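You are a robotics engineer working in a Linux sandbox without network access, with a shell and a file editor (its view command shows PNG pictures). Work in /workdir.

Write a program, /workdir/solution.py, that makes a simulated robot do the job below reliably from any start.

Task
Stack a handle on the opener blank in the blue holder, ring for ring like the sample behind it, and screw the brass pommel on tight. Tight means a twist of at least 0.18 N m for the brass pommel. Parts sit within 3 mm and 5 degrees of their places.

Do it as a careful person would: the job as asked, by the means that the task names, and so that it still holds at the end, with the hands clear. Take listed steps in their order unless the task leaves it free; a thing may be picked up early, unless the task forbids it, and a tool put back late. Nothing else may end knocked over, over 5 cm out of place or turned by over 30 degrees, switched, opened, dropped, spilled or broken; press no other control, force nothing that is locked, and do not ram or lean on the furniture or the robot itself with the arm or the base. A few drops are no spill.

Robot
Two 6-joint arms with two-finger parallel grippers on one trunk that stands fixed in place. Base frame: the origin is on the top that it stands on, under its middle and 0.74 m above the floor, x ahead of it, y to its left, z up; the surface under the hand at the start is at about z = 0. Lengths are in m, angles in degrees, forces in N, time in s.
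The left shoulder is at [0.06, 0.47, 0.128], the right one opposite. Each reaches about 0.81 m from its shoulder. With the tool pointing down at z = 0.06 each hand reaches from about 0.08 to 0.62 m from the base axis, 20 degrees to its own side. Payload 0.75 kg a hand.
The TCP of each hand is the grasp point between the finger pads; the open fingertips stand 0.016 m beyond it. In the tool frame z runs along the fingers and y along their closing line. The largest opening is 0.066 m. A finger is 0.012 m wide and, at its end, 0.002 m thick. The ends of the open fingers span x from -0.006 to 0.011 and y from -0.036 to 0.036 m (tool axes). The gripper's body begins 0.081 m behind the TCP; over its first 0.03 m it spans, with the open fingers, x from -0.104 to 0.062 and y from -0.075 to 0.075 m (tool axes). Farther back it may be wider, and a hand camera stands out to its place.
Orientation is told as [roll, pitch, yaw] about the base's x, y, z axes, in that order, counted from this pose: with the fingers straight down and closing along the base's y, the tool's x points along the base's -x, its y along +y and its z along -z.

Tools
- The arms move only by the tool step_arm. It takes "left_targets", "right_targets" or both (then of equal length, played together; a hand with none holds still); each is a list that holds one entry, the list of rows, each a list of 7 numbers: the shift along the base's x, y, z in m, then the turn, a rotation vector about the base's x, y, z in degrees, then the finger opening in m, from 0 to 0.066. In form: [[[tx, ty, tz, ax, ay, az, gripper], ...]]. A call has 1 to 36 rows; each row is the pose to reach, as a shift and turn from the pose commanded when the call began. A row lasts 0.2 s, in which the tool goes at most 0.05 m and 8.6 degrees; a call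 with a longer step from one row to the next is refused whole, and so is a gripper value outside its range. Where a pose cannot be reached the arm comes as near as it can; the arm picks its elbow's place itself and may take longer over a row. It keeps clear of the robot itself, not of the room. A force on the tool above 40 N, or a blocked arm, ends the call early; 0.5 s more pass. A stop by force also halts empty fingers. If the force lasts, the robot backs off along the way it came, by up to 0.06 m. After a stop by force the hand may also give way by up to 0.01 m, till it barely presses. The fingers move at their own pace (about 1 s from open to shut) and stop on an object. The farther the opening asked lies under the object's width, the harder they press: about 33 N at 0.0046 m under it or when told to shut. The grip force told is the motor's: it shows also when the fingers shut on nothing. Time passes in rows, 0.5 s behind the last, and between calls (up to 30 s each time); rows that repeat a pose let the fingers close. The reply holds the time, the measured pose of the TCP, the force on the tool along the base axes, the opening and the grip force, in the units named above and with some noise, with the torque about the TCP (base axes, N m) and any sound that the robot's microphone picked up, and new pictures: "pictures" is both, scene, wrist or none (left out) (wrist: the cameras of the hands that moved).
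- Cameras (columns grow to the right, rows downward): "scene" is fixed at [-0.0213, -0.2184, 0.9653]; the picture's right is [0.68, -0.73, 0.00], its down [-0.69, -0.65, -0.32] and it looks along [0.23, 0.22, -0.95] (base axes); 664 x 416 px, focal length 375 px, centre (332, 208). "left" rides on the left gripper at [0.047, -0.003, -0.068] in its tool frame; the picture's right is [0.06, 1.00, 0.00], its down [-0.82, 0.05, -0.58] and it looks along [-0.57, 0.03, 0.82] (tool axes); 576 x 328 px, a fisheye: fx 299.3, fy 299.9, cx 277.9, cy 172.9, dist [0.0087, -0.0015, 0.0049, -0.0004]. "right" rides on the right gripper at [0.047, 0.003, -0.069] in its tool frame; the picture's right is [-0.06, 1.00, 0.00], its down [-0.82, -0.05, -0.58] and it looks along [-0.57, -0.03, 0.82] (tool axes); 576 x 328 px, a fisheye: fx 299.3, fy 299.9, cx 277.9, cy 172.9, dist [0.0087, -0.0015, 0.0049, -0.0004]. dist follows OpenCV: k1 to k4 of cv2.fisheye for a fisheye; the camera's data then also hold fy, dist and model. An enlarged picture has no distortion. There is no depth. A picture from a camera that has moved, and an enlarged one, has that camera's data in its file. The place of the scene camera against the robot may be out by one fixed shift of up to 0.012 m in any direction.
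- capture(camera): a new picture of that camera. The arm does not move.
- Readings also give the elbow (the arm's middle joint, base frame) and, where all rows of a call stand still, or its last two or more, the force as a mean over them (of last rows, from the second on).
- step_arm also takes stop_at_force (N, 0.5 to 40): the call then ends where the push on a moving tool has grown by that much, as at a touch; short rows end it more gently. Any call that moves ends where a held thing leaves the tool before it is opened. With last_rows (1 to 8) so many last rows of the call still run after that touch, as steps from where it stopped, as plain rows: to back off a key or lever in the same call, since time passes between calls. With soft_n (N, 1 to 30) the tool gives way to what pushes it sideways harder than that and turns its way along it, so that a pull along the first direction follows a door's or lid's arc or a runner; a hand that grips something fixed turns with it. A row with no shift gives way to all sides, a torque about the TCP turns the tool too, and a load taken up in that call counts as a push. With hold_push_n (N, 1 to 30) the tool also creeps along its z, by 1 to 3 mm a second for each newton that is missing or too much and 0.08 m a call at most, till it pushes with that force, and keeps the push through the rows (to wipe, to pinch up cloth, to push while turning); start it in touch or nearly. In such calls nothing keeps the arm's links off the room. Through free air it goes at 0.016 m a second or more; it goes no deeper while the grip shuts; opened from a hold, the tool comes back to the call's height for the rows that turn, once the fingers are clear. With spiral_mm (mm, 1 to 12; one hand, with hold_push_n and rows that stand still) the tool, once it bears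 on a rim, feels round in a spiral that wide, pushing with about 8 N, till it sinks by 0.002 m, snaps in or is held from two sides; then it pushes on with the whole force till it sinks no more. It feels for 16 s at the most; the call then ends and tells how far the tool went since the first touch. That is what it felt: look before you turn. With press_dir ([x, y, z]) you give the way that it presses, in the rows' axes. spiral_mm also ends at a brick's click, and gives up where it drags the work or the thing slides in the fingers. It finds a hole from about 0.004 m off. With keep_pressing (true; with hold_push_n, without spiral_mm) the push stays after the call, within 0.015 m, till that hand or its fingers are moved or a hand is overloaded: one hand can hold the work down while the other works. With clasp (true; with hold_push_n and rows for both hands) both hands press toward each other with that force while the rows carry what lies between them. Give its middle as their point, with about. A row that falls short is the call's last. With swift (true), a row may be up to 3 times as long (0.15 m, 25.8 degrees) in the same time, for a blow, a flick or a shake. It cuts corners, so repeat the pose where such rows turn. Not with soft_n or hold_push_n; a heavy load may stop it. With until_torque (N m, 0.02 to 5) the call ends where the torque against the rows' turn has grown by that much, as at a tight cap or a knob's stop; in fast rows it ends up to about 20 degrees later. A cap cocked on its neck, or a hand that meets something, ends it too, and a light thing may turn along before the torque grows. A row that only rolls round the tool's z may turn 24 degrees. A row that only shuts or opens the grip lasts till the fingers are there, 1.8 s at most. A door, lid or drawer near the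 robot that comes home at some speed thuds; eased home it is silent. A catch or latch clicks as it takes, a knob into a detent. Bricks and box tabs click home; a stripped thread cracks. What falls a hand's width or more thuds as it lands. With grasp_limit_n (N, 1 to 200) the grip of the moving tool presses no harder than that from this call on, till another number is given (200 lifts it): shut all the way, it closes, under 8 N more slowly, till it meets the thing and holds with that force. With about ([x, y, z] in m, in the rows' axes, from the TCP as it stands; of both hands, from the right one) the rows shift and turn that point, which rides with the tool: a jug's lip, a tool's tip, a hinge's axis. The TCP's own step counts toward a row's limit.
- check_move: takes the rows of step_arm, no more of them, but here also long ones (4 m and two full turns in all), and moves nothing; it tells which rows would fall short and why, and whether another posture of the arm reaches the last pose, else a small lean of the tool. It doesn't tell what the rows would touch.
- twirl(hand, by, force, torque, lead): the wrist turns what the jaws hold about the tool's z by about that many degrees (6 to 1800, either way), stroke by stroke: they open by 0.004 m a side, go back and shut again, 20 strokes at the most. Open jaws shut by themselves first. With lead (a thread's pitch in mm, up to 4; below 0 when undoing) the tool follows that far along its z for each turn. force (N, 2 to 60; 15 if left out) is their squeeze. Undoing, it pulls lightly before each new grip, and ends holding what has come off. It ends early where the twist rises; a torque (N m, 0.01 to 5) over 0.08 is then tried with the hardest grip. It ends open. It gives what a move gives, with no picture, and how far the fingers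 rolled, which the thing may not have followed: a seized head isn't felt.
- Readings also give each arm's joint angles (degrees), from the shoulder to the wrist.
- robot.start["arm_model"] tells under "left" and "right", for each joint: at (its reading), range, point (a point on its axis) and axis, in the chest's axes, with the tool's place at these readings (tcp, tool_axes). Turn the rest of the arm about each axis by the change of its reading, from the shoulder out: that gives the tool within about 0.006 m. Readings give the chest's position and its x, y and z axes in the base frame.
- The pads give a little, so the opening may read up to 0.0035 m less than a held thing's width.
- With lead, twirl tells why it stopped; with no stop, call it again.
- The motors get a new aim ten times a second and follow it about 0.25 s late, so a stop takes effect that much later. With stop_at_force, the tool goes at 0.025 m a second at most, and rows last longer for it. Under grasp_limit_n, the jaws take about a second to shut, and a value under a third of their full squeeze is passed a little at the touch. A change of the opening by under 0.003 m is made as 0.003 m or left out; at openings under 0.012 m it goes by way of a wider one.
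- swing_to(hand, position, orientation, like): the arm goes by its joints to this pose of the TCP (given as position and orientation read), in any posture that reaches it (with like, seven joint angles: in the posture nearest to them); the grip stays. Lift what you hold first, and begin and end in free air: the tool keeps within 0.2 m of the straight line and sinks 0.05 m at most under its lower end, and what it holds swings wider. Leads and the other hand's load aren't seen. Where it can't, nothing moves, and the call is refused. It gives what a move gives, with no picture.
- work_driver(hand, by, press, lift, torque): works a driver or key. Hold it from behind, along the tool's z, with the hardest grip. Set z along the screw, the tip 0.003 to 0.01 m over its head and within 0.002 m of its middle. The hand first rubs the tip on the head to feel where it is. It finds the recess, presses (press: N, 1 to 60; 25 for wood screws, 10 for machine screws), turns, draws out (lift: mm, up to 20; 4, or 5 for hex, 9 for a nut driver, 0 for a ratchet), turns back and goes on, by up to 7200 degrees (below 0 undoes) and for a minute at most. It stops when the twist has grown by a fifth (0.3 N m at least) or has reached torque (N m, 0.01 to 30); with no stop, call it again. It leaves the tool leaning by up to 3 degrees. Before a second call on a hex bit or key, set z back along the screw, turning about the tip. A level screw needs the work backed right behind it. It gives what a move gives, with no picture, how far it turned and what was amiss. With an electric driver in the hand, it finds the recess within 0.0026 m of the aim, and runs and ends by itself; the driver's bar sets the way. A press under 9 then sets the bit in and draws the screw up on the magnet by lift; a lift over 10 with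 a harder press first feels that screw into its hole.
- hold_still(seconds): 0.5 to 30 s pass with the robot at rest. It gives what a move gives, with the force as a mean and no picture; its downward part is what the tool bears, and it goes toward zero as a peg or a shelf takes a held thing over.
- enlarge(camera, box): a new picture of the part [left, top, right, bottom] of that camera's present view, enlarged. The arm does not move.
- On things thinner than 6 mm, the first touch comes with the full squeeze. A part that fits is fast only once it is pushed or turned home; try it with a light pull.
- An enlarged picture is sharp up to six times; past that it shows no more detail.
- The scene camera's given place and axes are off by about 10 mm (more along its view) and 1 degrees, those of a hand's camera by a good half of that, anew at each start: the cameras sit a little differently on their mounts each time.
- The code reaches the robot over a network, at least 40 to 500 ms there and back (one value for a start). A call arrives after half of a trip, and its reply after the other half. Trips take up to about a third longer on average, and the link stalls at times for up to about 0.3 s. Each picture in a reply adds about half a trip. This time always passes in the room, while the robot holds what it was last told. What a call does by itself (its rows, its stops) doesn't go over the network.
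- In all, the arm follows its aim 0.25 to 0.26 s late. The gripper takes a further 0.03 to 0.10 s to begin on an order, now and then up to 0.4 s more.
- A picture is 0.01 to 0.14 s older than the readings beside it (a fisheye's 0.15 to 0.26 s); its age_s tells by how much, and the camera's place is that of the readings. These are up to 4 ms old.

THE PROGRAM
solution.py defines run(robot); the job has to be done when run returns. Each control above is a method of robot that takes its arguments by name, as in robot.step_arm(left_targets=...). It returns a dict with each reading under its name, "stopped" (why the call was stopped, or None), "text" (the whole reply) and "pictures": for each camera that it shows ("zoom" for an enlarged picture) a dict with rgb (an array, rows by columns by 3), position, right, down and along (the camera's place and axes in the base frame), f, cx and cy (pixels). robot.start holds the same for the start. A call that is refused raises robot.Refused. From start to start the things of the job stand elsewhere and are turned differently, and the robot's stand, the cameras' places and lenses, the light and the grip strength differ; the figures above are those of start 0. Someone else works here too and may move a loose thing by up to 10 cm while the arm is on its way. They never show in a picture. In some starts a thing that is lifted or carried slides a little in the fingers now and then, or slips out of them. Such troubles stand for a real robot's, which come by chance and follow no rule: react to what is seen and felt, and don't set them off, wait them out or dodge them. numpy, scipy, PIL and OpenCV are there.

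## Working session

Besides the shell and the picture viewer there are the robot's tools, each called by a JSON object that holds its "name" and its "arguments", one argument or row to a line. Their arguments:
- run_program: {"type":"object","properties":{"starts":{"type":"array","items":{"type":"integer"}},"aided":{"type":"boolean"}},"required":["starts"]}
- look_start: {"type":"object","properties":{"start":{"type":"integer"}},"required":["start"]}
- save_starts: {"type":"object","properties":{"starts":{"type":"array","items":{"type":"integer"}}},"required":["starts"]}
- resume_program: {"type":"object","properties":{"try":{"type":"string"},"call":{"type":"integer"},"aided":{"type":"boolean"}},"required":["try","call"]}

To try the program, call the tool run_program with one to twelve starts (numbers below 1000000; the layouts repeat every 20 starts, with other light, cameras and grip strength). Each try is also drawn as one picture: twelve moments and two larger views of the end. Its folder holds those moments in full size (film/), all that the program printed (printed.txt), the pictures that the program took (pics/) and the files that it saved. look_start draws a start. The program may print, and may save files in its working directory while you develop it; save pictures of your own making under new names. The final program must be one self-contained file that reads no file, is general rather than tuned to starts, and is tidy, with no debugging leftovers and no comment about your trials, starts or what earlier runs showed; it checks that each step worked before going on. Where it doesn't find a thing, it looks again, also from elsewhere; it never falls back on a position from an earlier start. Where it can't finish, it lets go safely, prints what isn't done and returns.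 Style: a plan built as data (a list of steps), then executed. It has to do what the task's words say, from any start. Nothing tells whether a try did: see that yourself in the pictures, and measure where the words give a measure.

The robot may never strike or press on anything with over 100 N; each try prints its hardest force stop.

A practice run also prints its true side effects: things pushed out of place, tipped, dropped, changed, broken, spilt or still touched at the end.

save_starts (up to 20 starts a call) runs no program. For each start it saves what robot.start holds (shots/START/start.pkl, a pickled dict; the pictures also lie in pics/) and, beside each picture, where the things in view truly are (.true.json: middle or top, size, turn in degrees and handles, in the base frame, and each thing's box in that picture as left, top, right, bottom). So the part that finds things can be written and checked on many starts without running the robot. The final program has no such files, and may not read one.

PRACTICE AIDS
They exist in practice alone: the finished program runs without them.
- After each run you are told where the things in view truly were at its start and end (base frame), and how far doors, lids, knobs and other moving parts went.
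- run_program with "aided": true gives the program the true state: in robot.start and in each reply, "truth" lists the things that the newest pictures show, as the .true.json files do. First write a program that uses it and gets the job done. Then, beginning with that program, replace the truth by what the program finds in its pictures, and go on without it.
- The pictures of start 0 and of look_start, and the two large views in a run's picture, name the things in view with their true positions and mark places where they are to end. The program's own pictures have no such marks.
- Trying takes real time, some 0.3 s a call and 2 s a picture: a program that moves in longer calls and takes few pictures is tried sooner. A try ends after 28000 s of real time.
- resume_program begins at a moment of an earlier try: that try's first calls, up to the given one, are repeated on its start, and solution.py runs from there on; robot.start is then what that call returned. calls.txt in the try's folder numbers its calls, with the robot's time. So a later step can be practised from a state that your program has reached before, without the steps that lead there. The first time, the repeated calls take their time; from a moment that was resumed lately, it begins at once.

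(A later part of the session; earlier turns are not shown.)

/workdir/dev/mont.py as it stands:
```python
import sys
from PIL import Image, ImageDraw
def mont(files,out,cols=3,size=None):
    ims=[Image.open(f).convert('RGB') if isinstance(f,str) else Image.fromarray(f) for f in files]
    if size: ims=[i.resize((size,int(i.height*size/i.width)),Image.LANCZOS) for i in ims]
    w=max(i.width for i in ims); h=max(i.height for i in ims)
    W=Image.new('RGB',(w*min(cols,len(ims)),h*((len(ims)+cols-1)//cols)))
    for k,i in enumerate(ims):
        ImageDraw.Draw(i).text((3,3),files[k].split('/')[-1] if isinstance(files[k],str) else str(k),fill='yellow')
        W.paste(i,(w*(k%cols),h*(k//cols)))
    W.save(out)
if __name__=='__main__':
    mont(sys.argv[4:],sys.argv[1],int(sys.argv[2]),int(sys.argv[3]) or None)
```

```bash
cd /workdir; cat src/p8*.py
```

```text
# ---------------------------------------------------------------- looking round

@dataclass
class Sighting:
    """A fixture's pose in a hand camera's frame, with the weight of its six coordinates."""
    arm: Arm
    q: np.ndarray
    fixture: Fixture
    relative: tuple
    weight: np.ndarray


class Survey:
    """Moves the arms clear of what is known, looks, and keeps the bench and the arms' errors up to date."""

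    def __init__(self, robot):
        self.robot = robot
        self.arms = [Arm(robot, side) for side in ("left", "right")]
        self.bench = Bench([arm.told.shoulder for arm in self.arms])
        self.scene_level = table_level(View(robot.start["pictures"]["scene"]))
        self.sightings = []
        self.last_seen = {}
        self.misses = 0
        self.errors = np.zeros((2, len(Arm.ERROR_SPREAD)))

    def ways(self, arm, goal):
        """Rows of joint angles that lead to a goal: the short ways first, then those that swerve to the front."""
        heights = (0, 0.08, 0.14, 0.2, 0.255, 0.29) if self.sightings else (0.3,)
        ends = [np.unique([arm.lifted(q, height) for height in heights], axis=0) for q in (arm.q, goal)]
        for swerve in (0, 0.25, 0.5):
            ways = []
            for first, last in product(*ends):
                middle = (first + last) / 2
                middle[0] -= swerve * np.sign(middle[0])
                bends = [arm.q, first, middle, last, goal]
                ways.append(arm.paced(np.vstack([np.linspace(a, b, 20) for a, b in zip(bends, bends[1:])]), 0.04))
            yield from sorted(ways, key=len)

    def travel(self, arm, goal, opening=None, hold=1):
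        """Take an arm to these joint angles by the shortest way that clears everything."""
        for other in self.arms:
            if other is not arm and goal is not arm.home:
                self.park(other)
        arm.opening = arm.opening if opening is None else opening
        obstacles, gap = self.bench.obstacles(), max(arm.gap, arm.opening)
        best = None
        for way in self.ways(arm, goal):
            fine = np.vstack([arm.q, *(np.linspace(a, b, 4)[1:] for a, b in zip([arm.q, *way], way))])
            room = clearance(arm.body(fine, gap, arm.load), obstacles)
            gone = np.r_[0, np.cumsum(np.linalg.norm(np.diff(arm.linkage.forward(fine)[0], axis=0), axis=1))]
            wanted = np.minimum(room[0] + 0.15 * gone, room[-1] + 0.15 * (gone[-1] - gone)).clip(max=0.025)
            lack = (wanted - room).max()
            if best is None or lack < best[0]:
                best = lack, way
            if lack < 0.002:
                break
        if best[0] > 0.015:
            raise Setback(f"the {arm.side} arm has no free way")
        arm.play(best[1], hold)
        if np.abs(arm.q - goal).max() > np.radians(12):
            raise Setback(f"the {arm.side} arm fell short of its goal")

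    def park(self, arm):
        if not arm.parked:
            self.travel(arm, arm.home, hold=0)

    def viewpoint(self, arm, point, distance, yaws, tilts=(0, -10, 10, 20, 30)):
        """Joint angles that show a point above the open fingertips, or None."""
        obstacles = self.bench.obstacles()
        sight = arm.mount[0] + distance * arm.mount[1] @ unit(np.array([0, -0.17, 1]))
        for yaw, tilt in product(yaws, tilts):
            axes = attitude(yaw, tilt)
            q = arm.linkage.inverse((point - axes @ sight, axes))
            if arm.can_take(q) and clearance(arm.body(q, WIDE_OPEN), obstacles)[0] > 0.035:
                return q
        return None

    def nearest_arms(self, point):
        return sorted(self.arms, key=lambda arm: norm(point - arm.told.shoulder))

    def overlook(self, arm, point, distance=0.38, turned=0, half_width=160):
        """A wide picture of a point from above, or None where the arm can't show it."""
        yaws = arm.bearing(point) + turned + np.array([0, 20, -20, 45, -45])
        q = self.viewpoint(arm, point, distance, yaws)
        if q is None:
            return None
        self.travel(arm, q, WIDE_OPEN, hold=2)
        return arm.look(point, half_width)

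    def scene(self):
        for arm in self.arms:
            self.park(arm)
        return View(self.robot.capture(camera="scene")["pictures"]["scene"])

    def sight(self, arm, view, fixture, near=None):
        """Find a fixture in a hand's picture, and from it the arm's errors and the picture's pose; or None."""
        poses = find_fixture(view, arm.level, fixture, 2)
        poses = [pose for pose in poses if near is None or norm(pose[0] - near[0]) < 0.12]
        if not poses:
            return None
        sight = unit(poses[0][0] - view.pose[0])
        starts = [view.align(fixture.outline, nudged(poses[0], np.r_[depth * sight, 0, 0, yaw]), 0.012)
                  for depth, yaw in product((-0.016, -0.008, 0, 0.008, 0.016), (-0.05, 0, 0.05))]
        fit = max((view.fit(fixture.outline, pose, [0.01] * 3 + [0.04] * 3)
                   for pose, _ in sorted(starts, key=lambda start: -start[1])[:3]), key=lambda fit: fit.support)
        if fit.support < 0.35 or fit.seen < 0.5:
            return None
        lever = np.eye(6)
        lever[:3, 3:] = np.cross(np.eye(3), fit.pose[0] - view.pose[0]).T
        spread = (np.linalg.inv(0.1 * fit.information + np.eye(6))
                  + lever @ np.diag(np.square([0.0007] * 3 + [0.002] * 3)) @ lever.T)
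        if fixture is not HOLDER:
            spread += np.diag([1, 1, 0, 0, 0, 1])
        relative = compose(invert(view.pose), fit.pose)
        self.sightings.append(Sighting(arm, arm.q, fixture, relative, np.linalg.cholesky(np.linalg.inv(spread)).T))
        self.calibrate()
        position, axes = compose(arm.camera, relative)
        pose = standing(*position[:2], np.radians(heading(axes[:, 0])))
        view.pose = compose(pose, invert(relative))
        return pose

    def calibrate(self):
        """Choose the arms' errors so that all fixtures stand level on the table and the holder in one place."""
        def residuals(flat):
            errors = flat.reshape(self.errors.shape)
            models = {arm: arm.with_errors(own * Arm.ERROR_SPREAD) for arm, own in zip(self.arms, errors)}
            poses = [compose(compose(models[s.arm][0].forward(s.q), models[s.arm][1]), s.relative) for s in self.sightings]
            holders = [pose for pose, s in zip(poses, self.sightings) if s.fixture is HOLDER]
            rows = [flat]
            for pose, s in zip(poses, self.sightings):
                same = holders if s.fixture is HOLDER else [pose]
                x, y, _ = np.mean([other[0] for other in same], axis=0)
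                facing = sum(other[1][:, 0] * np.sign(other[1][:, 0] @ pose[1][:, 0]) for other in same)
                rows.append(s.weight @ difference(pose, standing(x, y, np.radians(heading(facing)))))
            return np.concatenate(rows)

        solution = least_squares(residuals, self.errors.ravel(), loss="soft_l1", f_scale=2.5, max_nfev=8, ftol=1e-3)
        self.errors = solution.x.reshape(self.errors.shape)
        for arm, own in zip(self.arms, self.errors):
            arm.linkage, arm.mount = arm.with_errors(own * Arm.ERROR_SPREAD)

    def sweep(self, first):
        """Wide pictures from either hand: of these points, then of the whole table."""
        others = [np.array([x, y, 0]) for x, y in product((0.25, 0.42, 0.1), (0, 0.22, -0.22))]
        for point in [*first, *others]:
            for arm in self.nearest_arms(point):
                view = self.overlook(arm, point, 0.42)
                if view is not None:
                    yield arm, view
                    break

    def seat_cameras(self):
        for arm in self.arms:
            if not arm.seat_camera(View(self.robot.start["pictures"][arm.side])):
                self.travel(arm, arm.lifted(arm.home + [0.4 * np.sign(-arm.told.shoulder[1]), 0, 0, 0, 0, 0], 0.3), WIDE_OPEN, 2)
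                if not arm.seat_camera(View(self.robot.capture(camera=arm.side)["pictures"][arm.side])):
                    raise Setback(f"the {arm.side} camera doesn't show its fingers")
            arm.anchor()

    def find_fixtures(self):
        """Place the boards, the holder and the sample roughly."""
        bench, samples = self.bench, []

        def search(view, level):
            for pose in find_fixture(view, level, BOARD, 2):
                if len(bench.boards) < 2 and all(norm(pose[0] - board[0]) > 0.15 for board in bench.boards):
                    bench.boards.append(pose)
            bench.holder = bench.holder or next(iter(find_fixture(view, level, HOLDER)), None)
            if bench.sample is None:
                samples.extend(find_fixture(view, level, SAMPLE, 3))
                behind = (pose for pose in samples if bench.holder and pose[0][0] > bench.holder[0][0])
                bench.sample = next(behind, None)
            return len(bench.boards) == 2 and bench.holder is not None and bench.sample is not None

        if search(self.scene(), self.scene_level):
            return
        between = [np.mean([board[0] for board in bench.boards], axis=0)] if bench.boards else []
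        if not any(search(view, arm.level) for arm, view in self.sweep(between)):
            raise Setback("the boards, the holder and the sample aren't all to be seen")

    def note_parts(self, arm, view, point, sought=None):
        """Bring the list of parts up to date with a hand's picture; one kind is sought any way up."""
        bench, within = self.bench, 0.2
        bench.cover(view)
        earlier = list(bench.parts)
        for spot in spot_parts(view, arm.level, np.array([point[:2] - within, point[:2] + within]), 0.021):
            part = identify(view, arm.level, spot, bench)
            if part is not None:
                part.pose = on_sight(view, part.pose[0], bench.resting_height(part.kind, part.pose[0])), part.pose[1]
            elif sought is not None:
                fit, doubt = fit_any_way_up(view, arm.level, sought, spot, 0.008)
                part = Part(sought, fit.pose, {**dict.fromkeys(HEIGHT, 40.0), sought: doubt}) if doubt < 13 else None
            if part is not None:
                bench.note(part)
        for part in [part for part in earlier if part in bench.parts]:
            round_it = view.project(part.pose[0] + lattice((-0.018, 0.018), (-0.018, 0.018), [0]))
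            if view.shows(round_it).all() and np.abs(part.pose[0] - point)[:2].max() < within - 0.015:
                bench.parts.remove(part)

    def look_round(self, point, distance, turned, sought):
        """Look anew at what is round a point."""
        bench = self.bench
        for arm in self.nearest_arms(point):
            view = self.overlook(arm, point, distance, turned)
            if view is not None:
                for index, board in enumerate(bench.boards):
                    if norm(board[0] - point) < 0.12:
                        bench.boards[index] = self.sight(arm, view, BOARD, board) or board
                self.note_parts(arm, view, point, sought)
                return

    def survey_board(self, index, arm, distance, turned):
        board = self.bench.boards[index]
        view = self.overlook(arm, board[0], distance, turned)
        pose = view and self.sight(arm, view, BOARD, board)
        if pose is None:
            return False
        self.bench.boards[index], arm.level = pose, table_level(view)
        self.note_parts(arm, view, pose[0])
        return True

    def survey_holder(self, arm, turned):
        bench = self.bench
        view = self.overlook(arm, bench.holder[0], 0.38, turned, 70)
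        pose = view and self.sight(arm, view, HOLDER, bench.holder)
        if pose is None:
            return False
        bench.holder = pose
        return True

    def survey_with(self, side):
        """Show an arm its board from two sides, and the holder."""
        arm = next(arm for arm in self.arms if arm.side == side)
        index = int(np.argmin([norm(board[0] - arm.told.shoulder) for board in self.bench.boards]))
        for look, ways in ((lambda way: self.survey_board(index, arm, *way), [(0.38, -35), (0.42, 0), (0.38, 60)]),
                           (lambda way: self.survey_holder(arm, way), [0, 50, -50]),
                           (lambda way: self.survey_board(index, arm, *way), [(0.29, 35), (0.35, 35), (0.38, -60)])):
            if not any(map(look, ways)):
                raise Setback(f"the {side} hand's camera doesn't find its board or the holder")

    def face(self, foot, yaw_for):
        """An arm and its picture of the upright handle at this place, or None twice."""
        middle = foot + 0.125 * UP
        for arm in self.nearest_arms(middle):
            q = self.viewpoint(arm, middle, 0.26, yaw_for(arm) + np.array([0, 15, -15, 30, -30]), (30, 20, 10))
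            if q is not None:
                self.travel(arm, q, WIDE_OPEN, hold=2)
                return arm, arm.look(middle, 135)
        return None, None
```

```bash
cd /workdir; cat src/p9*.py
```

```text
# ---------------------------------------------------------------- taking parts up

RING_TILTS = (20, 26, 32, 38, 45, 54, 63)
RING_TURNS = (0, 15, -15, 30, -30, 50, -50, 90, -90)
POMMEL_TURNS = (145, 130, 115, 90, 60, 30, 0, -45, -90)
BACK_OFF = 0.035


@dataclass
class Grasp:
    cost: float
    arm: Arm
    part: Part
    pose: tuple
    opening: float

    @property
    def hover(self):
        return shifted(self.pose, -BACK_OFF * self.pose[1][:, 2])


@lru_cache
def holds(kind, tilt):
    """Ways to have a part between the pads with the tool tilted against its axis: cost, and its middle."""
    half = HEIGHT[kind] / 2
    flank = np.linspace(-half, 0.001 if kind == POMMEL else half, 21)
    ways = []
    for across, deep in product((0.004, 0.007) if tilt else (0.0015,), np.arange(0.003, 0.0225, 0.001)):
        x, z = across - flank * np.sin(np.radians(tilt)), deep - flank * np.cos(np.radians(tilt))
        low, high, _ = finger_section(FINGERTIP - z)
        touch = ((z < FINGERTIP) & (x > low) & (x < high)).mean() * np.ptp(flank)
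        overhang = (FINGERTIP - deep) * np.cos(np.radians(tilt)) - half
        if touch > 0.0028 and overhang < (0.006 if tilt else -0.002):
            cost = (2 * (1 - touch / np.ptp(flank)) + 60 * max(0, overhang - 0.002)
                    + 0.3 * (across > 0.005) + max(0, abs(tilt) - RING_TILTS[0]) / 12)
            ways.append((cost, np.array([across, 0, deep])))
    return ways


def upright(load, yaw):
    """The tool's attitude, at this heading, that stands a held part upright."""
    axes = attitude(yaw, 0)
    return swing(axes @ load.axis, UP) @ axes


def underside(load):
    return load.pose[0] - load.axis * HEIGHT[load.kind] / 2


def is_square(load):
    """Whether a held part can be turned on the rod, if it has to be, by rolling the tool."""
    return load.kind != POMMEL or degrees_between(load.axis, -UP) < 4


def carrying(load, axes, point):
    """The tool's pose that has the middle of the held part's underside at this point."""
    return point - axes @ underside(load), axes


class Hands(Survey):
    """Finds parts, takes them up and sets them down."""

    def rod_end(self, arm):
        """Where the rod's end is by this arm's reckoning."""
        return self.bench.tip if arm.rod_drift is None else self.bench.tip + arm.rod_drift

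    def rod_approach(self, arm, load, elbows=(50, 38, 24)):
        """The heading at which an arm best brings a load to the rod, and where it hovers to see both; or None."""
        obstacles, tip = self.bench.obstacles(), self.rod_end(arm)
        turns = POMMEL_TURNS if load.kind == POMMEL else RING_TURNS
        turns = turns[self.misses % 3:] + turns[:self.misses % 3]
        above, margin = (0.027, 0.028) if arm.rod_drift is None else (0.017, 0.023)
        for elbow, turned in product(np.radians(elbows), turns):
            yaw = arm.bearing(tip) + turned
            axes = upright(load, yaw)
            eye = axes @ (arm.mount[0] - underside(load))
            aside = max(0, margin - above * (norm(eye[:2]) - RADIUS) / max(eye[2], 0.01))
            hover = carrying(load, axes, tip + above * UP - aside * unit(eye * [1, 1, 0]))
            q = np.array([arm.linkage.inverse(pose) for pose in (hover, carrying(load, axes, tip + 0.004 * UP))])
            if arm.can_take(q).all() and q[:, 2].min() > elbow and clearance(arm.body(q[0], 0.03), obstacles)[0] > 0.008:
                return yaw, hover
        return None

    def rod_tilts(self, kind):
        """For each arm, the tilts of the tool with which it can bring such a part to the rod, with reach to spare."""
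        for elbow in (52, 42, 30, 24):
            tilts = {arm: [tilt for tilt in ((0,) if kind == POMMEL else RING_TILTS) if self.rod_approach(
                arm, Part(kind, (np.array([0.002, 0, 0.01]), attitude(0, tilt).T)), [elbow])] for arm in self.arms}
            if any(tilts.values()):
                return tilts
        raise Setback(f"neither hand can bring a {kind} to the rod")

    def best_grasp(self, arm, part, tilts):
        """The cheapest grasp of a part that the arm can take without touching anything else, or None."""
        centre = part.pose[0]
        first_yaw = arm.bearing(centre) if part.level else heading(part.axis)
        axes = [part.axis] if part.level or part.kind == POMMEL else [part.axis, -part.axis]
        options = []
        for axis, yaw, tilt in product(axes, first_yaw + np.arange(0, 360, 12), tilts):
            frame = swing(UP, axis) @ attitude(yaw, tilt)
            awkward = abs((heading(-frame[:, 0]) - arm.bearing(centre) + 180) % 360 - 180) / 100
            awkward += 1.5 * sum(np.sum(frame * failed) > 2.8 for failed in part.failed_attitudes)
            if frame[2, 2] < -0.5:
                options += [(cost + awkward + dearer, centre - frame @ middle, frame, opening)
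                            for cost, middle in holds(part.kind, tilt) for dearer, opening in ((0, 0.042), (0.4, 0.034))]
        options.sort(key=lambda option: option[0])
        obstacles, best = self.bench.obstacles(without=part), None
        for first in range(0, len(options), 120):
            if best is not None and best.cost < options[first][0] + 0.1:
                break
            costs, positions, frames, openings = map(np.array, zip(*options[first:first + 120]))
            q, q_mid, q_hover = (arm.linkage.inverse((positions - back * frames[..., 2], frames))
                                 for back in (0, 0.012, BACK_OFF))
            for opening in np.unique(openings):
                rows = np.flatnonzero((openings == opening) & arm.can_take(q) & arm.can_take(q_hover))
                if len(rows):
                    room = np.min([clearance(arm.body(at[rows], gap), obstacles) - spare for at, gap, spare in (
                        (q, opening, 0), (q, 2 * RADIUS, 0), (q_mid, opening, 0), (q_hover, opening, 0.004))], axis=0)
                    total = np.where(room > 0, costs[rows] + 500 * np.maximum(0, 0.0033 - room), np.inf)
                    k = rows[total.argmin()]
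                    if total.min() < (np.inf if best is None else best.cost):
                        best = Grasp(total.min(), arm, part, (positions[k], frames[k]), opening)
        return best

    def choose(self, kind, arms, tilts_for):
        """The best grasp of any known part of this kind, or None."""
        best = None
        pairs = [(arm, part) for arm in arms for part in self.bench.parts if part.kind == kind]
        for arm, part in sorted(pairs, key=lambda pair: self.detour(*pair)):
            if best is None or self.detour(arm, part) + 0.5 < best[0]:
                grasp = self.best_grasp(arm, part, tilts_for(arm))
                if grasp is not None and (best is None or grasp.cost + self.detour(arm, part) < best[0]):
                    best = grasp.cost + self.detour(arm, part), grasp

    def detour(self, arm, part):
        """What speaks against this arm's taking this part, other than the grasp itself."""
        far = max(0, norm(part.pose[0] - arm.told.shoulder) - 0.4)
        return 10 * far + 0.5 * arm.parked + 0.1 * max(0, part.doubt[part.kind]) + len(part.failed_attitudes)

    def inspect(self, arm, part):
        """Look at a part from close by; return it as it lies, and how far the arm is out there."""
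        bench, kind = self.bench, part.kind
        view = arm.look(part.pose[0], 105)
        bench.cover(view)
        bench.parts.remove(part)
        area = np.array([part.pose[0][:2] - 0.05, part.pose[0][:2] + 0.05])
        spots = sorted(spot_parts(view, arm.level, area, part.top), key=lambda spot: norm(spot - part.pose[0]))
        others = (identify(view, arm.level, spot, bench) for spot in spots[:3])
        found = next((other for other in others if other and (other.kind == kind or bench.note(other))), None)
        found = settle_pose(view, arm.level, found or part, found is not None)
        if found is None:
            self.last_seen[kind] = part.pose[0]
            raise Setback(f"the {kind} isn't where it was")
        drift = found.pose[0] - part.pose[0]
        if not (found.level and part.level and norm(drift) < 0.017):
            rise = found.pose[0][2] - bench.resting_height(kind, found.pose[0])
            drift = rise * UP if found.level and abs(rise) < 0.005 else arm.drift * UP
        found.pose, found.failed_attitudes, arm.drift = shifted(found.pose, -drift), part.failed_attitudes, drift
        bench.parts.append(found)
        return found

    def pick(self, grasp, tilts):
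        """Take a part up, after a close look at it."""
        arm, part = grasp.arm, grasp.part
        for _ in range(4):
            self.travel(arm, arm.linkage.inverse(grasp.hover), grasp.opening)
            part = self.inspect(arm, part)
            grasp = self.best_grasp(arm, part, tilts)
            if grasp is None:
                raise Setback(f"the {part.kind} can't be reached as it lies")
            grasp.pose = shifted(grasp.pose, arm.drift)
            change = difference(grasp.hover, arm.tool)
            if norm(change[:3]) < 0.016 and norm(change[3:]) < np.radians(15):
                break
        else:
            raise Setback(f"the {part.kind} doesn't keep its place")
        seen = shifted(part.pose, arm.drift)
        middle, near = place(invert(grasp.pose), seen[0]), shifted(grasp.pose, 0.002 * UP)
        arm.opening, self.last_seen[part.kind] = grasp.opening, part.pose[0]
        try:
            arm.slide(shifted(grasp.pose, -0.018 * grasp.pose[1][:, 2]), near, step=0.009)
            if not arm.settle(near, middle, 0.0015, 0.0012):
                raise Setback(f"the fingers didn't get down to the {part.kind}")
            arm.steer(grasp.pose, middle)
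            arm.jaws(0)
            if not 0.021 < arm.gap < 0.028:
                raise Setback(f"the fingers didn't close on the {part.kind}")
        except Setback:
            arm.jaws(grasp.opening)
            arm.slide(grasp.hover)
            raise
        position, axes = compose(invert(arm.tool), seen)
        axis = axes[:, 2] * (1 if part.kind == POMMEL else -np.sign(axes[2, 2]))
        arm.load = Part(part.kind, (position * [1, 0, 1], swing(UP, unit(axis * [1, 0, 1]))), part.doubt)
        self.bench.parts.remove(part)
        arm.slide(shifted(arm.tool, 0.03 * UP), step=0.01)

    def search(self, kind, thorough):
        """Look for a part: round where one last was and, if thorough, all over the table."""
        bench = self.bench
        centre = self.last_seen.pop(kind, bench.holder[0]) * [1, 1, 0]
        looks = [(centre, 0.3, -30), (centre, 0.4, 40)]
        if thorough:
            places = sorted(lattice((0.05, 0.25, 0.45), (-0.36, -0.12, 0.12, 0.36), [0]), key=lambda at: norm(at - centre))
            looks += [(point, 0.38, 0) for point in places]
        known = sum(part.kind == kind for part in bench.parts)
        for point, distance, turned in looks:
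            self.look_round(point, distance, turned, kind)
            if sum(part.kind == kind for part in bench.parts) > known:
                return

    def take_up(self, kind, arms, tilts_for):
        """Have one of these arms hold a part of this kind, and return that arm."""
        if kind in self.last_seen:
            self.search(kind, thorough=False)
        if all(part.kind != kind for part in self.bench.parts):
            self.search(kind, thorough=True)
        grasp = self.choose(kind, arms, tilts_for)
        if grasp is None:
            return None
        try:
            self.pick(grasp, tilts_for(grasp.arm))
        except Setback:
            grasp.part.failed_attitudes.append(grasp.pose[1])
            raise
        del self.last_seen[kind]
        return grasp.arm

    def free_place(self, arm, takers):
        """The tool's pose that stands the held part on a free piece of table within these arms' reach."""
        obstacles, load = self.bench.obstacles(), arm.load
        points = lattice(np.arange(0.08, 0.5, 0.02), np.arange(-0.4, 0.41, 0.02), [0])
        room = clearance((points[:, None] + 0.002 * UP, np.zeros(1)), obstacles[1:])
        stretch = np.max([outside(np.linalg.norm(points - one.told.shoulder, axis=1), 0.3, 0.42) for one in (arm, *takers)], axis=0)
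        away = np.linalg.norm((points - arm.tool[0])[:, :2], axis=1)
        for point, turned in product(points[np.argsort(stretch + 0.05 * away - 3 * room.clip(max=0.06))[:30]], (0, 40, -40)):
            pose = carrying(load, upright(load, arm.bearing(point) + turned), point)
            q = np.array([arm.linkage.inverse(shifted(pose, height * UP)) for height in (0.005, 0.03)])
            if arm.can_take(q).all() and clearance(arm.body(q, 0.042), obstacles[1:]).min() > 0.012:
                return pose
        raise Setback(f"there is no free place for the {load.kind}")

    def set_down(self, arm, takers=()):
        """Stand the held part upright on the table."""
        pose, load = self.free_place(arm, takers), arm.load
        overhang = max(0, -place(pose, finger_points(arm.gap, 1))[:, 2].min())
        touch = shifted(pose, (overhang + arm.drift[2]) * UP)
        self.travel(arm, arm.linkage.inverse(shifted(touch, 0.03 * UP)))
        arm.slide(shifted(touch, 0.006 * UP), step=0.008)
        arm.slide(shifted(touch, -0.003 * UP), step=0.003)
        centre = place(arm.tool, load.pose[0])
        arm.load = None
        self.bench.parts.append(Part(load.kind, standing(*centre[:2], z=HEIGHT[load.kind] / 2), load.doubt))
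        arm.jaws(0.042)
        arm.slide(shifted(arm.tool, -BACK_OFF * arm.tool[1][:, 2]))

    def fetch(self, kind):
        """Return an arm that holds such a part in a way that it can be put on the rod."""
        for arm in self.arms:
            if arm.load is not None:
                if arm.load.kind == kind and self.fit_for_rod(arm):
                    return arm
                self.set_down(arm)
        tilts = self.rod_tilts(kind)
        able = [arm for arm in self.nearest_arms(self.bench.tip) if tilts[arm]]
        askew = kind == POMMEL and not all(part.level for part in self.bench.parts if part.kind == kind)
        arm = None if askew else self.take_up(kind, able, tilts.get)
        if arm is None:
            helper = self.take_up(kind, self.arms, lambda arm: (0, -20, -40, -55, *RING_TILTS))
            if helper is None:
                self.bench.parts = [part for part in self.bench.parts if part.kind != kind]
                raise Setback(f"no {kind} is found within reach")
            self.set_down(helper, able[:1])
            arm = self.take_up(kind, able, tilts.get)
        if arm is None:
            raise Setback(f"the {kind} can't be taken for the rod")
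        return arm

    def fit_for_rod(self, arm):
        return is_square(arm.load) and self.misses % 4 != 3 and self.rod_approach(arm, arm.load) is not None
```

```bash
cd /workdir; cat src/pa*.py
```

```text
# ---------------------------------------------------------------- building the handle

# Twists in N m; the doubt covers the friction and the noise in the wrist's reading.
SEATING_TWIST, TIGHT, TWIST_DOUBT, AMPLE_TWIST = 0.1, 0.18, 0.06, 0.28
PITCH, MOST_TURNS = 0.001, 6
FIRM_GAP, AJAR = 0.0235, 0.04
POMMEL_IN_HAND = np.array([0.0018, 0, 0.0098])


class Job(Hands):
    """The steps of the job."""

    def __init__(self, robot):
        super().__init__(robot)
        self.pattern = ()
        self.screwer = self.pommel = self.plumb = None
        self.seated = False

    def read_sample(self):
        """Read the sample's rings from different sides until two readings agree."""
        bench, readings = self.bench, []
        for turned in (0, 25, -25, 45, -45):
            arm, view = self.face(bench.sample[0], lambda arm: heading(bench.sample[1][:, 0]) + turned)
            pose = view and self.sight(arm, view, SAMPLE, bench.sample)
            if pose is not None:
                bench.sample = pose
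                kinds = read_handle(view, pose)
                if kinds and kinds in readings:
                    self.pattern = kinds
                    return
                readings.append(kinds)
        raise Setback("the sample can't be read")

    def measure_load(self, arm, view):
        """Find how the part now lies in the fingers."""
        outline, expected = part_outline(arm.load.kind), compose(arm.tool, arm.load.pose)
        best = None
        for pitch, depth in product((0, 0.2, -0.2, 0.45, -0.45), (0, 0.004, -0.004)):
            start = nudged(expected, np.r_[depth * unit(expected[0] - view.pose[0]), pitch * arm.tool[1][:, 1]])
            fit = view.fit(outline, view.align(outline, start, 0.008)[0], [0.003] * 3 + [0.1] * 3)
            if best is None or fit.support > best.support + 0.02:
                best = fit
            if best.support > 0.6:
                break
        if best.support < 0.3:
            raise Setback(f"the {arm.load.kind} doesn't show in the fingers")
        if arm.load.kind == POMMEL and degrees_between(best.pose[1][:, 2], -arm.tool[1][:, 2]) < 10:
            best = view.fit(outline, (best.pose[0], arm.tool[1] @ TOOL_DOWN), [0.003] * 3 + [0.001] * 3)
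        arm.load = replace(arm.load, pose=compose(invert(arm.tool), best.pose))
        view.cover(place(best.pose, outline(place(invert(best.pose), view.pose[0]))[0]), 2)

    def measure_tip(self, arm, view):
        """Find the rod's end; the blank has some play in its holder."""
        outline, tip = tip_outline(ROD_TOP - self.bench.stack_top), self.rod_end(arm)

        def best(starts, within):
            fits = [view.fit(outline, view.align(outline, (start, np.eye(3)), within)[0], UPRIGHT_SPREAD) for start in starts]
            return max(fits, key=lambda fit: fit.support * min(1, fit.seen + 0.55))

        fit = best(tip + np.outer((0, 0.005, -0.005, 0.01, -0.01), unit(tip - view.pose[0])), 0.012)
        fit = best(fit.pose[0] + np.outer(np.linspace(-0.012, 0.012, 7), UP), 0.002)
        arm.rod_drift = fit.pose[0] - self.bench.tip
        if fit.support < 0.6 or fit.seen < 0.9 or norm(arm.rod_drift) > 0.022:
            arm.rod_drift = None
            raise Setback("the rod's end doesn't show")

    def line_up(self, arm):
        """Bring the held part just over the rod's end; return the tool's attitude there."""
        for look in range(3):
            approach = self.rod_approach(arm, arm.load)
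            if approach is None:
                raise Setback(f"the {arm.load.kind} can't be brought to the rod as it is held")
            yaw, hover = approach
            change = difference(hover, arm.tool)
            if look and norm(change[:3]) < 0.016 and norm(change[3:]) < np.radians(10):
                break
            self.travel(arm, arm.linkage.inverse(hover), hold=2)
            view = arm.look((self.rod_end(arm) + place(arm.tool, arm.load.pose[0])) / 2, 100)
            self.measure_load(arm, view)
            self.measure_tip(arm, view)
        if not is_square(arm.load):
            raise Setback("the pommel has turned in the fingers")
        axes = upright(arm.load, yaw)
        near = carrying(arm.load, axes, self.rod_end(arm) + 0.0045 * UP)
        arm.slide(shifted(near, 0.005 * UP), near, step=0.007)
        if not arm.settle(near, underside(arm.load), 0.0007, 0.002):
            raise Setback(f"the {arm.load.kind} doesn't come to rest over the rod")
        return axes

    def enter(self, arm, depth):
        """Put the held part's hole over the rod's end, this deep."""
        self.misses += 1
        axes, load, tip = self.line_up(arm), arm.load, self.rod_end(arm)
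        entered = carrying(load, axes, tip - depth * UP)
        try:
            arm.slide(entered, step=0.004)
            if arm.miss(entered, underside(load))[2] > depth - 0.004:
                arm.steer(entered, underside(load))
            self.measure_load(arm, arm.look(place(arm.tool, load.pose[0]), 90))
            if (tip - place(arm.tool, underside(arm.load)))[2] < 0.0025 or degrees_between(load.axis, arm.load.axis) > 9:
                raise Setback(f"the {load.kind} caught on the rod's end")
        except Setback:
            arm.slide(shifted(arm.tool, 0.025 * UP), step=0.008)
            raise
        self.misses = 0

    def lower(self, arm):
        """Guide the ring down the rod as far as the fingers may go, let it go and return a picture of the stack."""
        bench, load, axes = self.bench, arm.load, arm.tool[1]
        points = bench.holder[0] + np.arange(bench.stack_top + 0.002, ROD_TOP - 0.006, 0.001)[:, None] * UP
        q = arm.linkage.inverse((points - axes @ underside(load), np.tile(axes, (len(points), 1, 1))))
        barred = ~arm.can_take(q) | (clearance(arm.body(q, 0.022), bench.obstacles()) < 0.002)
        arm.load = None
        if not barred[-1:].all():
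            with suppress(Halt):
                lowest = points[np.flatnonzero(barred).max(initial=-1) + 1]
                arm.slide(carrying(load, axes, lowest + arm.rod_drift), step=0.011)
        arm.jaws(AJAR)
        view = arm.look(bench.holder[0] + arm.rod_drift + (bench.stack_top + HEIGHT[load.kind]) * UP, 90)
        arm.slide(shifted(arm.tool, 0.035 * unit(axes[:, 0] * [1, 1, 0]) + 0.012 * UP), step=0.02)
        return view

    def view_handle(self, turned):
        """A picture of the handle from the side, with its pose taken from the holder, and its light; or None twice."""
        holder = self.bench.holder
        arm, view = self.face(holder[0], lambda arm: arm.bearing(holder[0]) + turned)
        pose = view and self.sight(arm, view, HOLDER, holder)
        if pose is None:
            return None, None
        view.pose = shifted(view.pose, holder[0] - pose[0])
        return view, arm.level

    def has_landed(self, kind):
        """Whether a ring that left the fingers at the rod lies on the stack."""
        bench = self.bench
        if kind not in self.last_seen or norm((self.last_seen[kind] - bench.tip)[:2]) > 0.04:
            return False
        views = (self.view_handle(turned) for turned in (0, 40, -40))
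        return any(tops_stack(view, level, kind, bench.holder[0] + bench.stack_top * UP) for view, level in views if view)

    def stack(self, kind):
        """Put a ring on the rod and see that it lies on the stack."""
        bench = self.bench
        if not self.has_landed(kind):
            arm = self.fetch(kind)
            self.enter(arm, 0.006)
            self.last_seen[kind] = bench.tip
            view = self.lower(arm)
            if not tops_stack(view, arm.level, kind, bench.holder[0] + arm.rod_drift + bench.stack_top * UP):
                raise Setback(f"the {kind} doesn't show on the stack")
        del self.last_seen[kind]
        bench.stacked.append(kind)

    def roll_range(self, arm):
        """The last joint's angles between which the hand can turn on the spot."""
        angles = np.radians(np.arange(-165, 166, 15))
        q = np.c_[np.tile(arm.q[:5], (len(angles), 1)), angles]
        obstacles = self.bench.obstacles()
        room = clearance(arm.body(q, AJAR), obstacles[obstacles[:, -1] > 0.21])
        barred = angles[room < min(0.02, np.median(room))]
        return barred[barred < arm.q[5]].max(initial=-np.pi) + 0.3, barred[barred > arm.q[5]].min(initial=np.pi) - 0.3

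    def find_pommel(self, arm):
        """Find the pommel on the rod between the open fingers; tell whether it is there."""
        outline, expected = part_outline(POMMEL), (self.pommel, np.eye(3))
        for attempt in range(2):
            if attempt:
                arm.slide(shifted(arm.tool, 0.008 * UP), step=0.004)
            view = arm.look(self.pommel, 90)
            starts = [view.align(outline, shifted(expected, depth * unit(self.pommel - view.pose[0])), 0.008)[0]
                      for depth in (0, 0.002, -0.002, 0.005, -0.005)]
            fit = max((view.fit(outline, pose, [0.005, 0.005, 0.002] + [0.001] * 3) for pose in (expected, *starts)),
                      key=lambda fit: fit.support - 30 * abs(fit.pose[0][2] - self.pommel[2]))
            if fit.support > 0.5 and has_face_of(view, arm.level, POMMEL, fit.pose):
                self.pommel = fit.pose[0]
                return True
        return False

    def grip_pommel(self, arm):
        """Centre the open hand on the pommel and grip."""
        axes = attitude(heading(-arm.tool[1][:, 0]), 0)
        arm.opening = AJAR
        if not arm.settle((self.pommel - axes @ POMMEL_IN_HAND, axes), POMMEL_IN_HAND, 0.0011, 0.0011):
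            raise Setback("the hand doesn't come to rest round the pommel")
        arm.jaws(0)
        if not FIRM_GAP < arm.gap < 0.028:
            self.wind_back(arm)
            raise Setback("the fingers didn't close on the pommel")

    def wind_back(self, arm):
        """Let the pommel go and turn the hand back, after a miss to other flutes; tell whether the pommel is there."""
        arm.jaws(AJAR)
        arm.roll(self.roll_range(arm)[0] + np.radians(10) * (self.misses % 3) - arm.q[5], 23)
        return self.find_pommel(arm)

    def stroke(self, arm):
        """Turn the gripped pommel as far as the wrist goes or till it seats; return by how many turns."""
        start = arm.q[5]
        try:
            arm.roll(np.clip(self.roll_range(arm)[1] - start, 0, np.radians(320)), 9, until_torque=SEATING_TWIST)
            self.seated = arm.gap < FIRM_GAP
        except Halt:
            self.seated = True
        turns = (arm.q[5] - start) / (2 * np.pi)
        self.pommel = self.pommel - PITCH * turns * UP
        return turns

    def start_pommel(self):
        """Set the pommel on the rod, start it on its thread and see that it stays there."""
        arm = self.screwer = self.fetch(POMMEL)
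        self.enter(arm, 0.007)
        self.pommel, self.last_seen[POMMEL] = place(arm.tool, arm.load.pose[0]), self.bench.tip
        arm.load = None
        self.stroke(arm)
        if not self.wind_back(arm):
            self.withdraw(arm)
            raise Setback("the pommel didn't stay on the rod")
        self.plumb = self.pommel

    def run_down(self):
        """Turn the pommel, stroke by stroke, till it seats."""
        arm, turns = self.screwer, 0
        while not self.seated:
            if turns > MOST_TURNS:
                raise Setback("the pommel doesn't seat")
            self.grip_pommel(arm)
            turns += max(0.15, self.stroke(arm))
            self.wind_back(arm)

    def tighten(self):
        """Turn the seated pommel on in small steps, till the twist is ample or the fingers begin to slip."""
        self.run_down()
        arm, felt = self.screwer, [0.0]
        self.grip_pommel(arm)
        with suppress(Halt):
            while len(felt) < 15 and max(felt) - 0.05 < felt[-1] < AMPLE_TWIST and arm.gap > FIRM_GAP:
                before = arm.twist
                arm.roll(np.radians(3), 4)
                felt.append((before + arm.twist) / 2)
        print("DBG twists", np.round(felt, 2).tolist())
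        if max(felt) < TIGHT + TWIST_DOUBT:
            self.seated, self.misses = max(felt) > SEATING_TWIST, self.misses + 1
            self.wind_back(arm)
            raise Setback(f"the twist rose to only {max(felt):.2f} N m")

    def straighten(self):
        """See that the twist hasn't left the blank wedged aslant in its holder, or stand it up."""
        arm = self.screwer
        if not self.wind_back(arm):
            raise Setback("the pommel doesn't show on the rod")
        lean = (self.pommel - self.plumb) * [1, 1, 0]
        print("DBG lean", (1000 * (self.pommel - self.plumb)).round(1), (1000 * (self.plumb - self.rod_end(arm))).round(1))
        if norm(lean) > 0.002:
            self.grip_pommel(arm)
            self.pommel = self.pommel - lean - 0.001 * UP
            arm.slide((self.pommel - arm.tool[1] @ POMMEL_IN_HAND, arm.tool[1]), step=0.002)
            raise Setback(f"the handle leant by {1000 * norm(lean):.0f} mm")
        self.withdraw(arm)

    def compare(self):
        """See from the side that the handle reads like the sample."""
        views = (self.view_handle(turned)[0] for turned in (0, 40, -40))
        if not any(read_handle(view, self.bench.holder) == self.pattern for view in views if view):
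            raise Setback("the handle doesn't look like the sample")

    def withdraw(self, arm):
        """Open a hand and lift it off whatever it was round."""
        arm.jaws(max(AJAR, arm.opening))
        arm.slide(shifted(arm.tool, 0.025 * UP))

    def clear_hands(self):
        """Set down what the hands may still hold, and park them."""
        for arm in sorted(self.arms, key=lambda arm: arm.parked):
            if arm.load is not None:
                self.set_down(arm)
            elif arm is self.screwer and norm(arm.tool[0] - self.rod_end(arm)) < 0.03:
                self.withdraw(arm)
            self.park(arm)

    def recover(self):
        """Take stock after a setback."""
        for arm in self.arms:
            if arm.load is not None and arm.gap < 0.02:
                self.last_seen[arm.load.kind] = arm.tool[0]
                arm.load = None


# ---------------------------------------------------------------- the plan

@dataclass(frozen=True)
class Step:
    aim: str
    action: object
    arguments: tuple = ()
    attempts: int = 3


def looking_plan(job):
    return [
        Step("check the hand cameras", job.seat_cameras),
        Step("find the boards, the holder and the sample", job.find_fixtures),
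        Step("look over the left board", job.survey_with, ("left",)),
        Step("look over the right board", job.survey_with, ("right",)),
        Step("read the sample", job.read_sample),
    ]


def building_plan(job):
    rings = job.pattern[:-1]
    return [
        *(Step(f"stack ring {number} ({kind})", job.stack, (kind,), 8) for number, kind in enumerate(rings, 1)),
        Step("start the pommel on the rod", job.start_pommel, attempts=8),
        Step("screw the pommel down", job.run_down, attempts=5),
        Step("tighten the pommel", job.tighten, attempts=5),
        Step("leave the handle upright", job.straighten, attempts=4),
        Step("compare the handle with the sample", job.compare, attempts=2),
    ]


def execute(job, plan):
    """Do the steps in their order, each as often as it takes and may; return the aims of those left undone."""
    for index, step in enumerate(plan):
        for _ in range(step.attempts):
            try:
                step.action(*step.arguments)
                break
            except (Setback, job.robot.Refused, ValueError, cv2.error) as setback:
                print(f"{step.aim}: {setback}")
                job.recover()
        else:
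            return [step.aim for step in plan[index:]]
    return []


def run(robot):
    job = Job(robot)
    undone = execute(job, looking_plan(job))
    if undone:
        undone += ["stack the rings", "screw the pommel on"]
    else:
        undone = execute(job, building_plan(job))
    undone += execute(job, [Step("clear the hands", job.clear_hands)])
    print("Not done: " + "; ".join(undone) if undone else "The handle is stacked and its pommel is tight.")
```

```bash
cd /workdir/dev; cat dv.py collect.py rec.py; cat tr.py | head -120
```

```text
import sys,pickle,glob,json,time
sys.path.insert(0,'/workdir/dev')
from mont import mont
for f in sorted(glob.glob('/workdir/src/p*.py')): exec(compile(open(f).read(),f,'exec'))
np.set_printoptions(precision=4,suppress=True,linewidth=220)
def load(run):
    log=pickle.load(open(sorted(glob.glob(f'/workdir/runs/{run}*/log.pkl'),key=len)[0],'rb'))
    for n,k,r in log:
        for p in (r.get('pictures') or {}).values():
            if 'png' in p: p['rgb']=cv2.imdecode(p.pop('png'),1)
    return log
class End(BaseException): pass
class Replay:
    class Refused(Exception): pass
    def __init__(s,log): s.log=log; s.start=log[0][2]; s.i=0
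    def __getattr__(s,n):
        def f(**k):
            s.i+=1
            if s.i>=len(s.log) or s.log[s.i][0]!=n: raise End(f'{s.i} {n}')
            if 'refused' in s.log[s.i][2]: raise s.Refused(s.log[s.i][2]['refused'])
            return s.log[s.i][2]
        return f
def pics(log): return [(i,c,p) for i,(n,k,r) in enumerate(log) for c,p in (r.get('pictures') or {}).items()]
def start(s): return pickle.load(open(f'/workdir/shots/{s}/start.pkl','rb'))
def truth(s):
    T={}
    for f in glob.glob(f'/workdir/shots/{s}/pics/*.true.json'):
        d=json.load(open(f)); d=d if isinstance(d,list) else d.get('things',d)
        for t in d: T[(t['name'],tuple(t['centre']))]=t
    return list(T.values())
def draw(v,uv,col=(255,0,255),scale=1,im=None):
    im=cv2.resize(v.image.astype(np.uint8),None,fx=scale,fy=scale,interpolation=cv2.INTER_CUBIC) if im is None else im
    for x in uv:
        if np.abs(x).max()<5000: cv2.circle(im,tuple(int(k) for k in np.round((x+.5)*scale-.5)),1 if scale>1 else 0,col,-1)
    return im
def crop(im,uv,pad=20,size=500):
    c=(uv.min(0)+uv.max(0))/2; h=(uv.max(0)-uv.min(0)).max()/2+pad; k=size/2/h
    M=np.array([[k,0,size/2-k*c[0]],[0,k,size/2-k*c[1]]]); return cv2.warpAffine(im,M,(size,size),flags=cv2.INTER_CUBIC),uv*k+M[:,2]
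def show(v,outline,pose,size=500,pad=20,col=(255,0,255)):
    uv=v.trace(outline,pose)[1]; ins=uv[((uv>0)&(uv<v.size)).all(1)]
    im,_=crop(v.image.astype(np.uint8),ins,pad,size); c=(ins.min(0)+ins.max(0))/2; k=size/2/((ins.max(0)-ins.min(0)).max()/2+pad)
    for x in (uv-c)*k+size/2:
        if np.abs(x).max()<5000: cv2.circle(im,tuple(int(round(t)) for t in x),1,col,-1)
    return im
def fitdims(D,model,x,sig,reaches=(6,6,4,4,3,3,2,2,2)):
    """D: list of [view,pose,spread,arg]; model(x,eye,arg)->outline ; joint refinement"""
    x=np.array(x,float); x0=x.copy(); P0=[d[1] for d in D]; n=len(x)
    for reach in reaches:
        rows=[];rhs=[];W=[]
        for k,(v,pose,sp,arg) in enumerate(D):
            ol=lambda e,x=x:model(x,e,arg); off,uv,nr=v.trace(ol,pose); d,w=v.edges(uv,nr,reach)
            J=np.zeros((len(d),n+6*len(D))); g=((v.project(pose[0]+off+1e-5*np.eye(3)[:,None])-uv)*nr).sum(2).T/1e-5
            J[:,n+6*k:n+6*k+6]=np.c_[g,np.cross(off,g)]
            for i in range(n):
                for e in (1e-7,-1e-7):
                    o2=v.trace(lambda ey:model(x+np.eye(n)[i]*e,ey,arg),pose)[0]
                    if len(o2)==len(off): J[:,i]=((o2-off)*g).sum(1)/e; break
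            rows.append(J);rhs.append(d);W.append(w)
        J=np.vstack(rows);d=np.concatenate(rhs);w=np.concatenate(W)
        S=np.diag(1/np.concatenate([np.ones(n)*sig]+[dd[2] for dd in D])**2); e0=np.concatenate([x0-x]+[difference(p,dd[1]) for p,dd in zip(P0,D)]); t=np.zeros(J.shape[1])
        for _ in range(5):
            r=d-J@t; ww=w/(1+(3*r/reach)**2)**2; H=J.T@(J*ww[:,None])+S; t=np.linalg.solve(H,J.T@(ww*d)+S@e0)
        x=x+t[:n]
        for k,dd in enumerate(D): dd[1]=nudged(dd[1],t[n+6*k:n+6*k+6])
    print('dims',x*1000,'\n  sd',np.sqrt(np.diag(np.linalg.inv(H)))[:n]*1000,'med',np.median(np.abs(r[w>0])))
    return x
def mkview(d):
    v=View(dict(rgb=cv2.imdecode(d['png'],1),f=d['focal'][0],fy=d['focal'][1],cx=d['centre'][0],cy=d['centre'][1],right=[1,0,0],down=[0,1,0],along=[0,0,1],position=[0,0,0]),d['pose'])
    v.covered[:]=cv2.imdecode(d['covered'],0); return v
def mkbench(d):
    b=Bench([np.array([.06,.47,.128]),np.array([.06,-.47,.128])]); b.boards=list(d['boards']); b.holder=d['holder']; b.sample=d['sample']; b.stacked=list(d['stacked']); b.parts=[Part(k,p,dict(x)) for k,p,x in d['parts']]; return b
def cases(name,runs='*'):
    for f in sorted(glob.glob(f'/workdir/tmp/sets/{runs}.pkl')):
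        for d in pickle.load(open(f,'rb')):
            if d['name']==name: yield d
def mm(v): return np.round(np.array(v)*1000,1)
"""collect.py RUN... : store the inputs of the perception calls in tmp/sets/RUN.pkl"""
from tr import *
import copy,os
os.makedirs('/workdir/tmp/sets',exist_ok=True)
def slim(v): return dict(png=cv2.imencode('.png',v.image.astype(np.uint8))[1],focal=v.focal,centre=v.centre,pose=v.pose,covered=cv2.imencode('.png',v.covered)[1])
def bench(b): return dict(boards=list(b.boards),holder=b.holder,sample=b.sample,stacked=list(b.stacked),parts=[(p.kind,p.pose,dict(p.doubt)) for p in b.parts])
for run in sys.argv[1:]:
    D=[]
    def hook(M,P):
        last={}
        wrap(M.Arm,'look',lambda r,s,arm,*x:last.update(v=slim(r),i=M.R.i))
        def rec(name,**k): D.append(dict(name=name,run=run,i=M.R.i,**k)); return D[-1]
        f0=M.Job.inspect
        def insp(J,arm,part):
            d=dict(kind=part.kind,pose=part.pose,level=arm.level,bench=bench(J.bench),drift=arm.drift,out=None)
            try: r=f0(J,arm,part); d['out']=(shifted(r.pose,arm.drift)); return r
            finally: rec('inspect',view=last['v'],**d)
        M.Job.inspect=insp
        f1=M.Job.measure_tip
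        def tip(J,arm,v):
            d=dict(view=slim(v),tip=J.rod_end(arm),bench=bench(J.bench),side=arm.side,first=arm.rod_drift is None,level=arm.level,out=None)
            try: f1(J,arm,v); d['out']=J.rod_end(arm)
            finally: rec('tip',**d)
        M.Job.measure_tip=tip
        f2=M.Job.measure_load
        def ld(J,arm,v):
            d=dict(view=slim(v),kind=arm.load.kind,pose=arm.load.pose,tool=arm.tool,level=arm.level,out=None)
            try: f2(J,arm,v); d['out']=arm.load.pose
            finally: rec('load',**d)
        M.Job.measure_load=ld
        wrap(M.Job,'note_parts',None,lambda J,arm,v,pt,sought=None:rec('note',view=slim(v),point=pt,sought=sought,level=arm.level,bench=bench(J.bench)))
        if hasattr(M.Job,'find_pommel'): wrap(M.Job,'find_pommel',lambda r,s,J,arm:rec('pommel',view=last['v'],pose=s,out=J.pommel,level=arm.level),lambda J,arm:J.pommel)
    with contextlib.redirect_stdout(io.StringIO()): trace(run,9999,9999,level=0,hook=hook)
    pickle.dump(D,open(f'/workdir/tmp/sets/{run}.pkl','wb')); print(run,len(D))

import pickle as _pk, time as _tm, traceback as _tb
class _Rec:
    def __init__(s,r): s._r=r; s.start=r.start; s.Refused=r.Refused; s.log=[('start',{},s._slim(r.start))]
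    def _slim(s,r):
        r=dict(r); r['pictures']={c:{**{k:v for k,v in p.items() if k!='rgb'},'png':cv2.imencode('.png',p['rgb'])[1]} for c,p in (r.get('pictures') or {}).items()}; return r
    def __getattr__(s,n):
        def f(**k):
            try: r=getattr(s._r,n)(**k)
            except s.Refused as e: s.log.append((n,k,{'refused':str(e)})); raise
            s.log.append((n,k,s._slim(r))); return r
        return f
_run=run
def run(robot):
    r=_Rec(robot)
    try: _run(r)
    except Exception: _tb.print_exc()
    finally: _pk.dump(r.log,open('log.pkl','wb'))
"""tr.py RUN from to : replay the run's own solution with a trace"""
from dv import *
import types,io,contextlib
def module(run,own=True):
    d=sorted(glob.glob(f'/workdir/runs/{run}*/log.pkl'),key=len)[0][:-8]
    src=open(d+'/solution.py').read() if own else ''.join(open(f).read() for f in sorted(glob.glob('/workdir/src/p*.py')))
    if 'import pickle as _pk' in src: src=src[:src.index('import pickle as _pk')]
    src=src.replace("    job = Job(robot)","    global job; job = Job(robot)")
    M=types.ModuleType('m'); sys.modules['m']=M; exec(compile(src,d+'/solution.py','exec'),M.__dict__); return M
def mm(v): return np.round(np.array(v)*1000,1)
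def wrap(o,n,after=None,before=None):
    f=getattr(o,n)
    def g(*a,**k):
        s=before and before(*a,**k)
        r=f(*a,**k)
        if after: after(r,s,*a,**k)
        return r
    setattr(o,n,g)
def trace(run,a=0,b=9999,own=True,level=2,hook=None):
    M=module(run,own); L=load(run); R=Replay(L[:b+1])
    def P(*x,**k):
        if R.i>=a: print(f'[{R.i} t{next(L[j][2]["t"] for j in range(min(R.i,len(L)-1),-1,-1) if "t" in L[j][2]):.0f}]',*x)
    M.print=lambda *x:P('!!',*x); M.P=P; M.R=R
    if level>1: wrap(M.Arm,'play',lambda r,s,arm,path,*x,**k:P(' play',arm.side[0],len(path),'err',mm(arm.tool[0]-arm.linkage.forward(path[-1])[0]),'dq',np.degrees(arm.q-path[-1]).round(2),'move',np.degrees(path[-1]-s).round(2)),lambda arm,*x,**k:arm.q)
    wrap(M.Arm,'settle',lambda r,s,arm,goal,pt,*x:P('settle',r,mm(arm.miss(goal,pt))))
    wrap(M.Job,'inspect',lambda r,s,J,arm,p:P('inspect',arm.side[0],r.kind,mm(r.pose[0]),'tilt %.0f'%degrees_between(r.axis,UP),'drift',mm(arm.drift)))
    wrap(M.Job,'pick',None,lambda J,g,t:P('PICK',g.arm.side[0],g.part.kind,mm(g.part.pose[0]),'cost %.2f'%g.cost,'tilt %.0f'%degrees_between(-g.pose[1][:,2],UP),'mid',mm(place(invert(g.pose),g.part.pose[0])),'tilts',t))
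    wrap(M.Job,'measure_load',lambda r,s,J,arm,v:P('load',mm(arm.load.pose[0]),arm.load.axis.round(2),'was',mm(s.pose[0]),s.axis.round(2)),lambda J,arm,v:arm.load)
    wrap(M.Job,'measure_tip',lambda r,s,J,*x:P('tip',mm(J.rod_end(x[0]) if hasattr(J,'rod_end') else J.bench.tip)))
    wrap(M.Job,'set_down',None,lambda J,arm,*x:P('SET DOWN',arm.side))
    wrap(M.Job,'search',None,lambda J,*x,**k:P('SEARCH',x,k))
    if hook: hook(M,P)
    try: M.run(R)
    except End as e: print('End',e)
    return M,L
if __name__=='__main__':
    A=sys.argv[2:]; trace(sys.argv[1],int(A[0]) if A else 0,int(A[1]) if A[1:] else 9999,level=int(A[2]) if A[2:] else 2)
```

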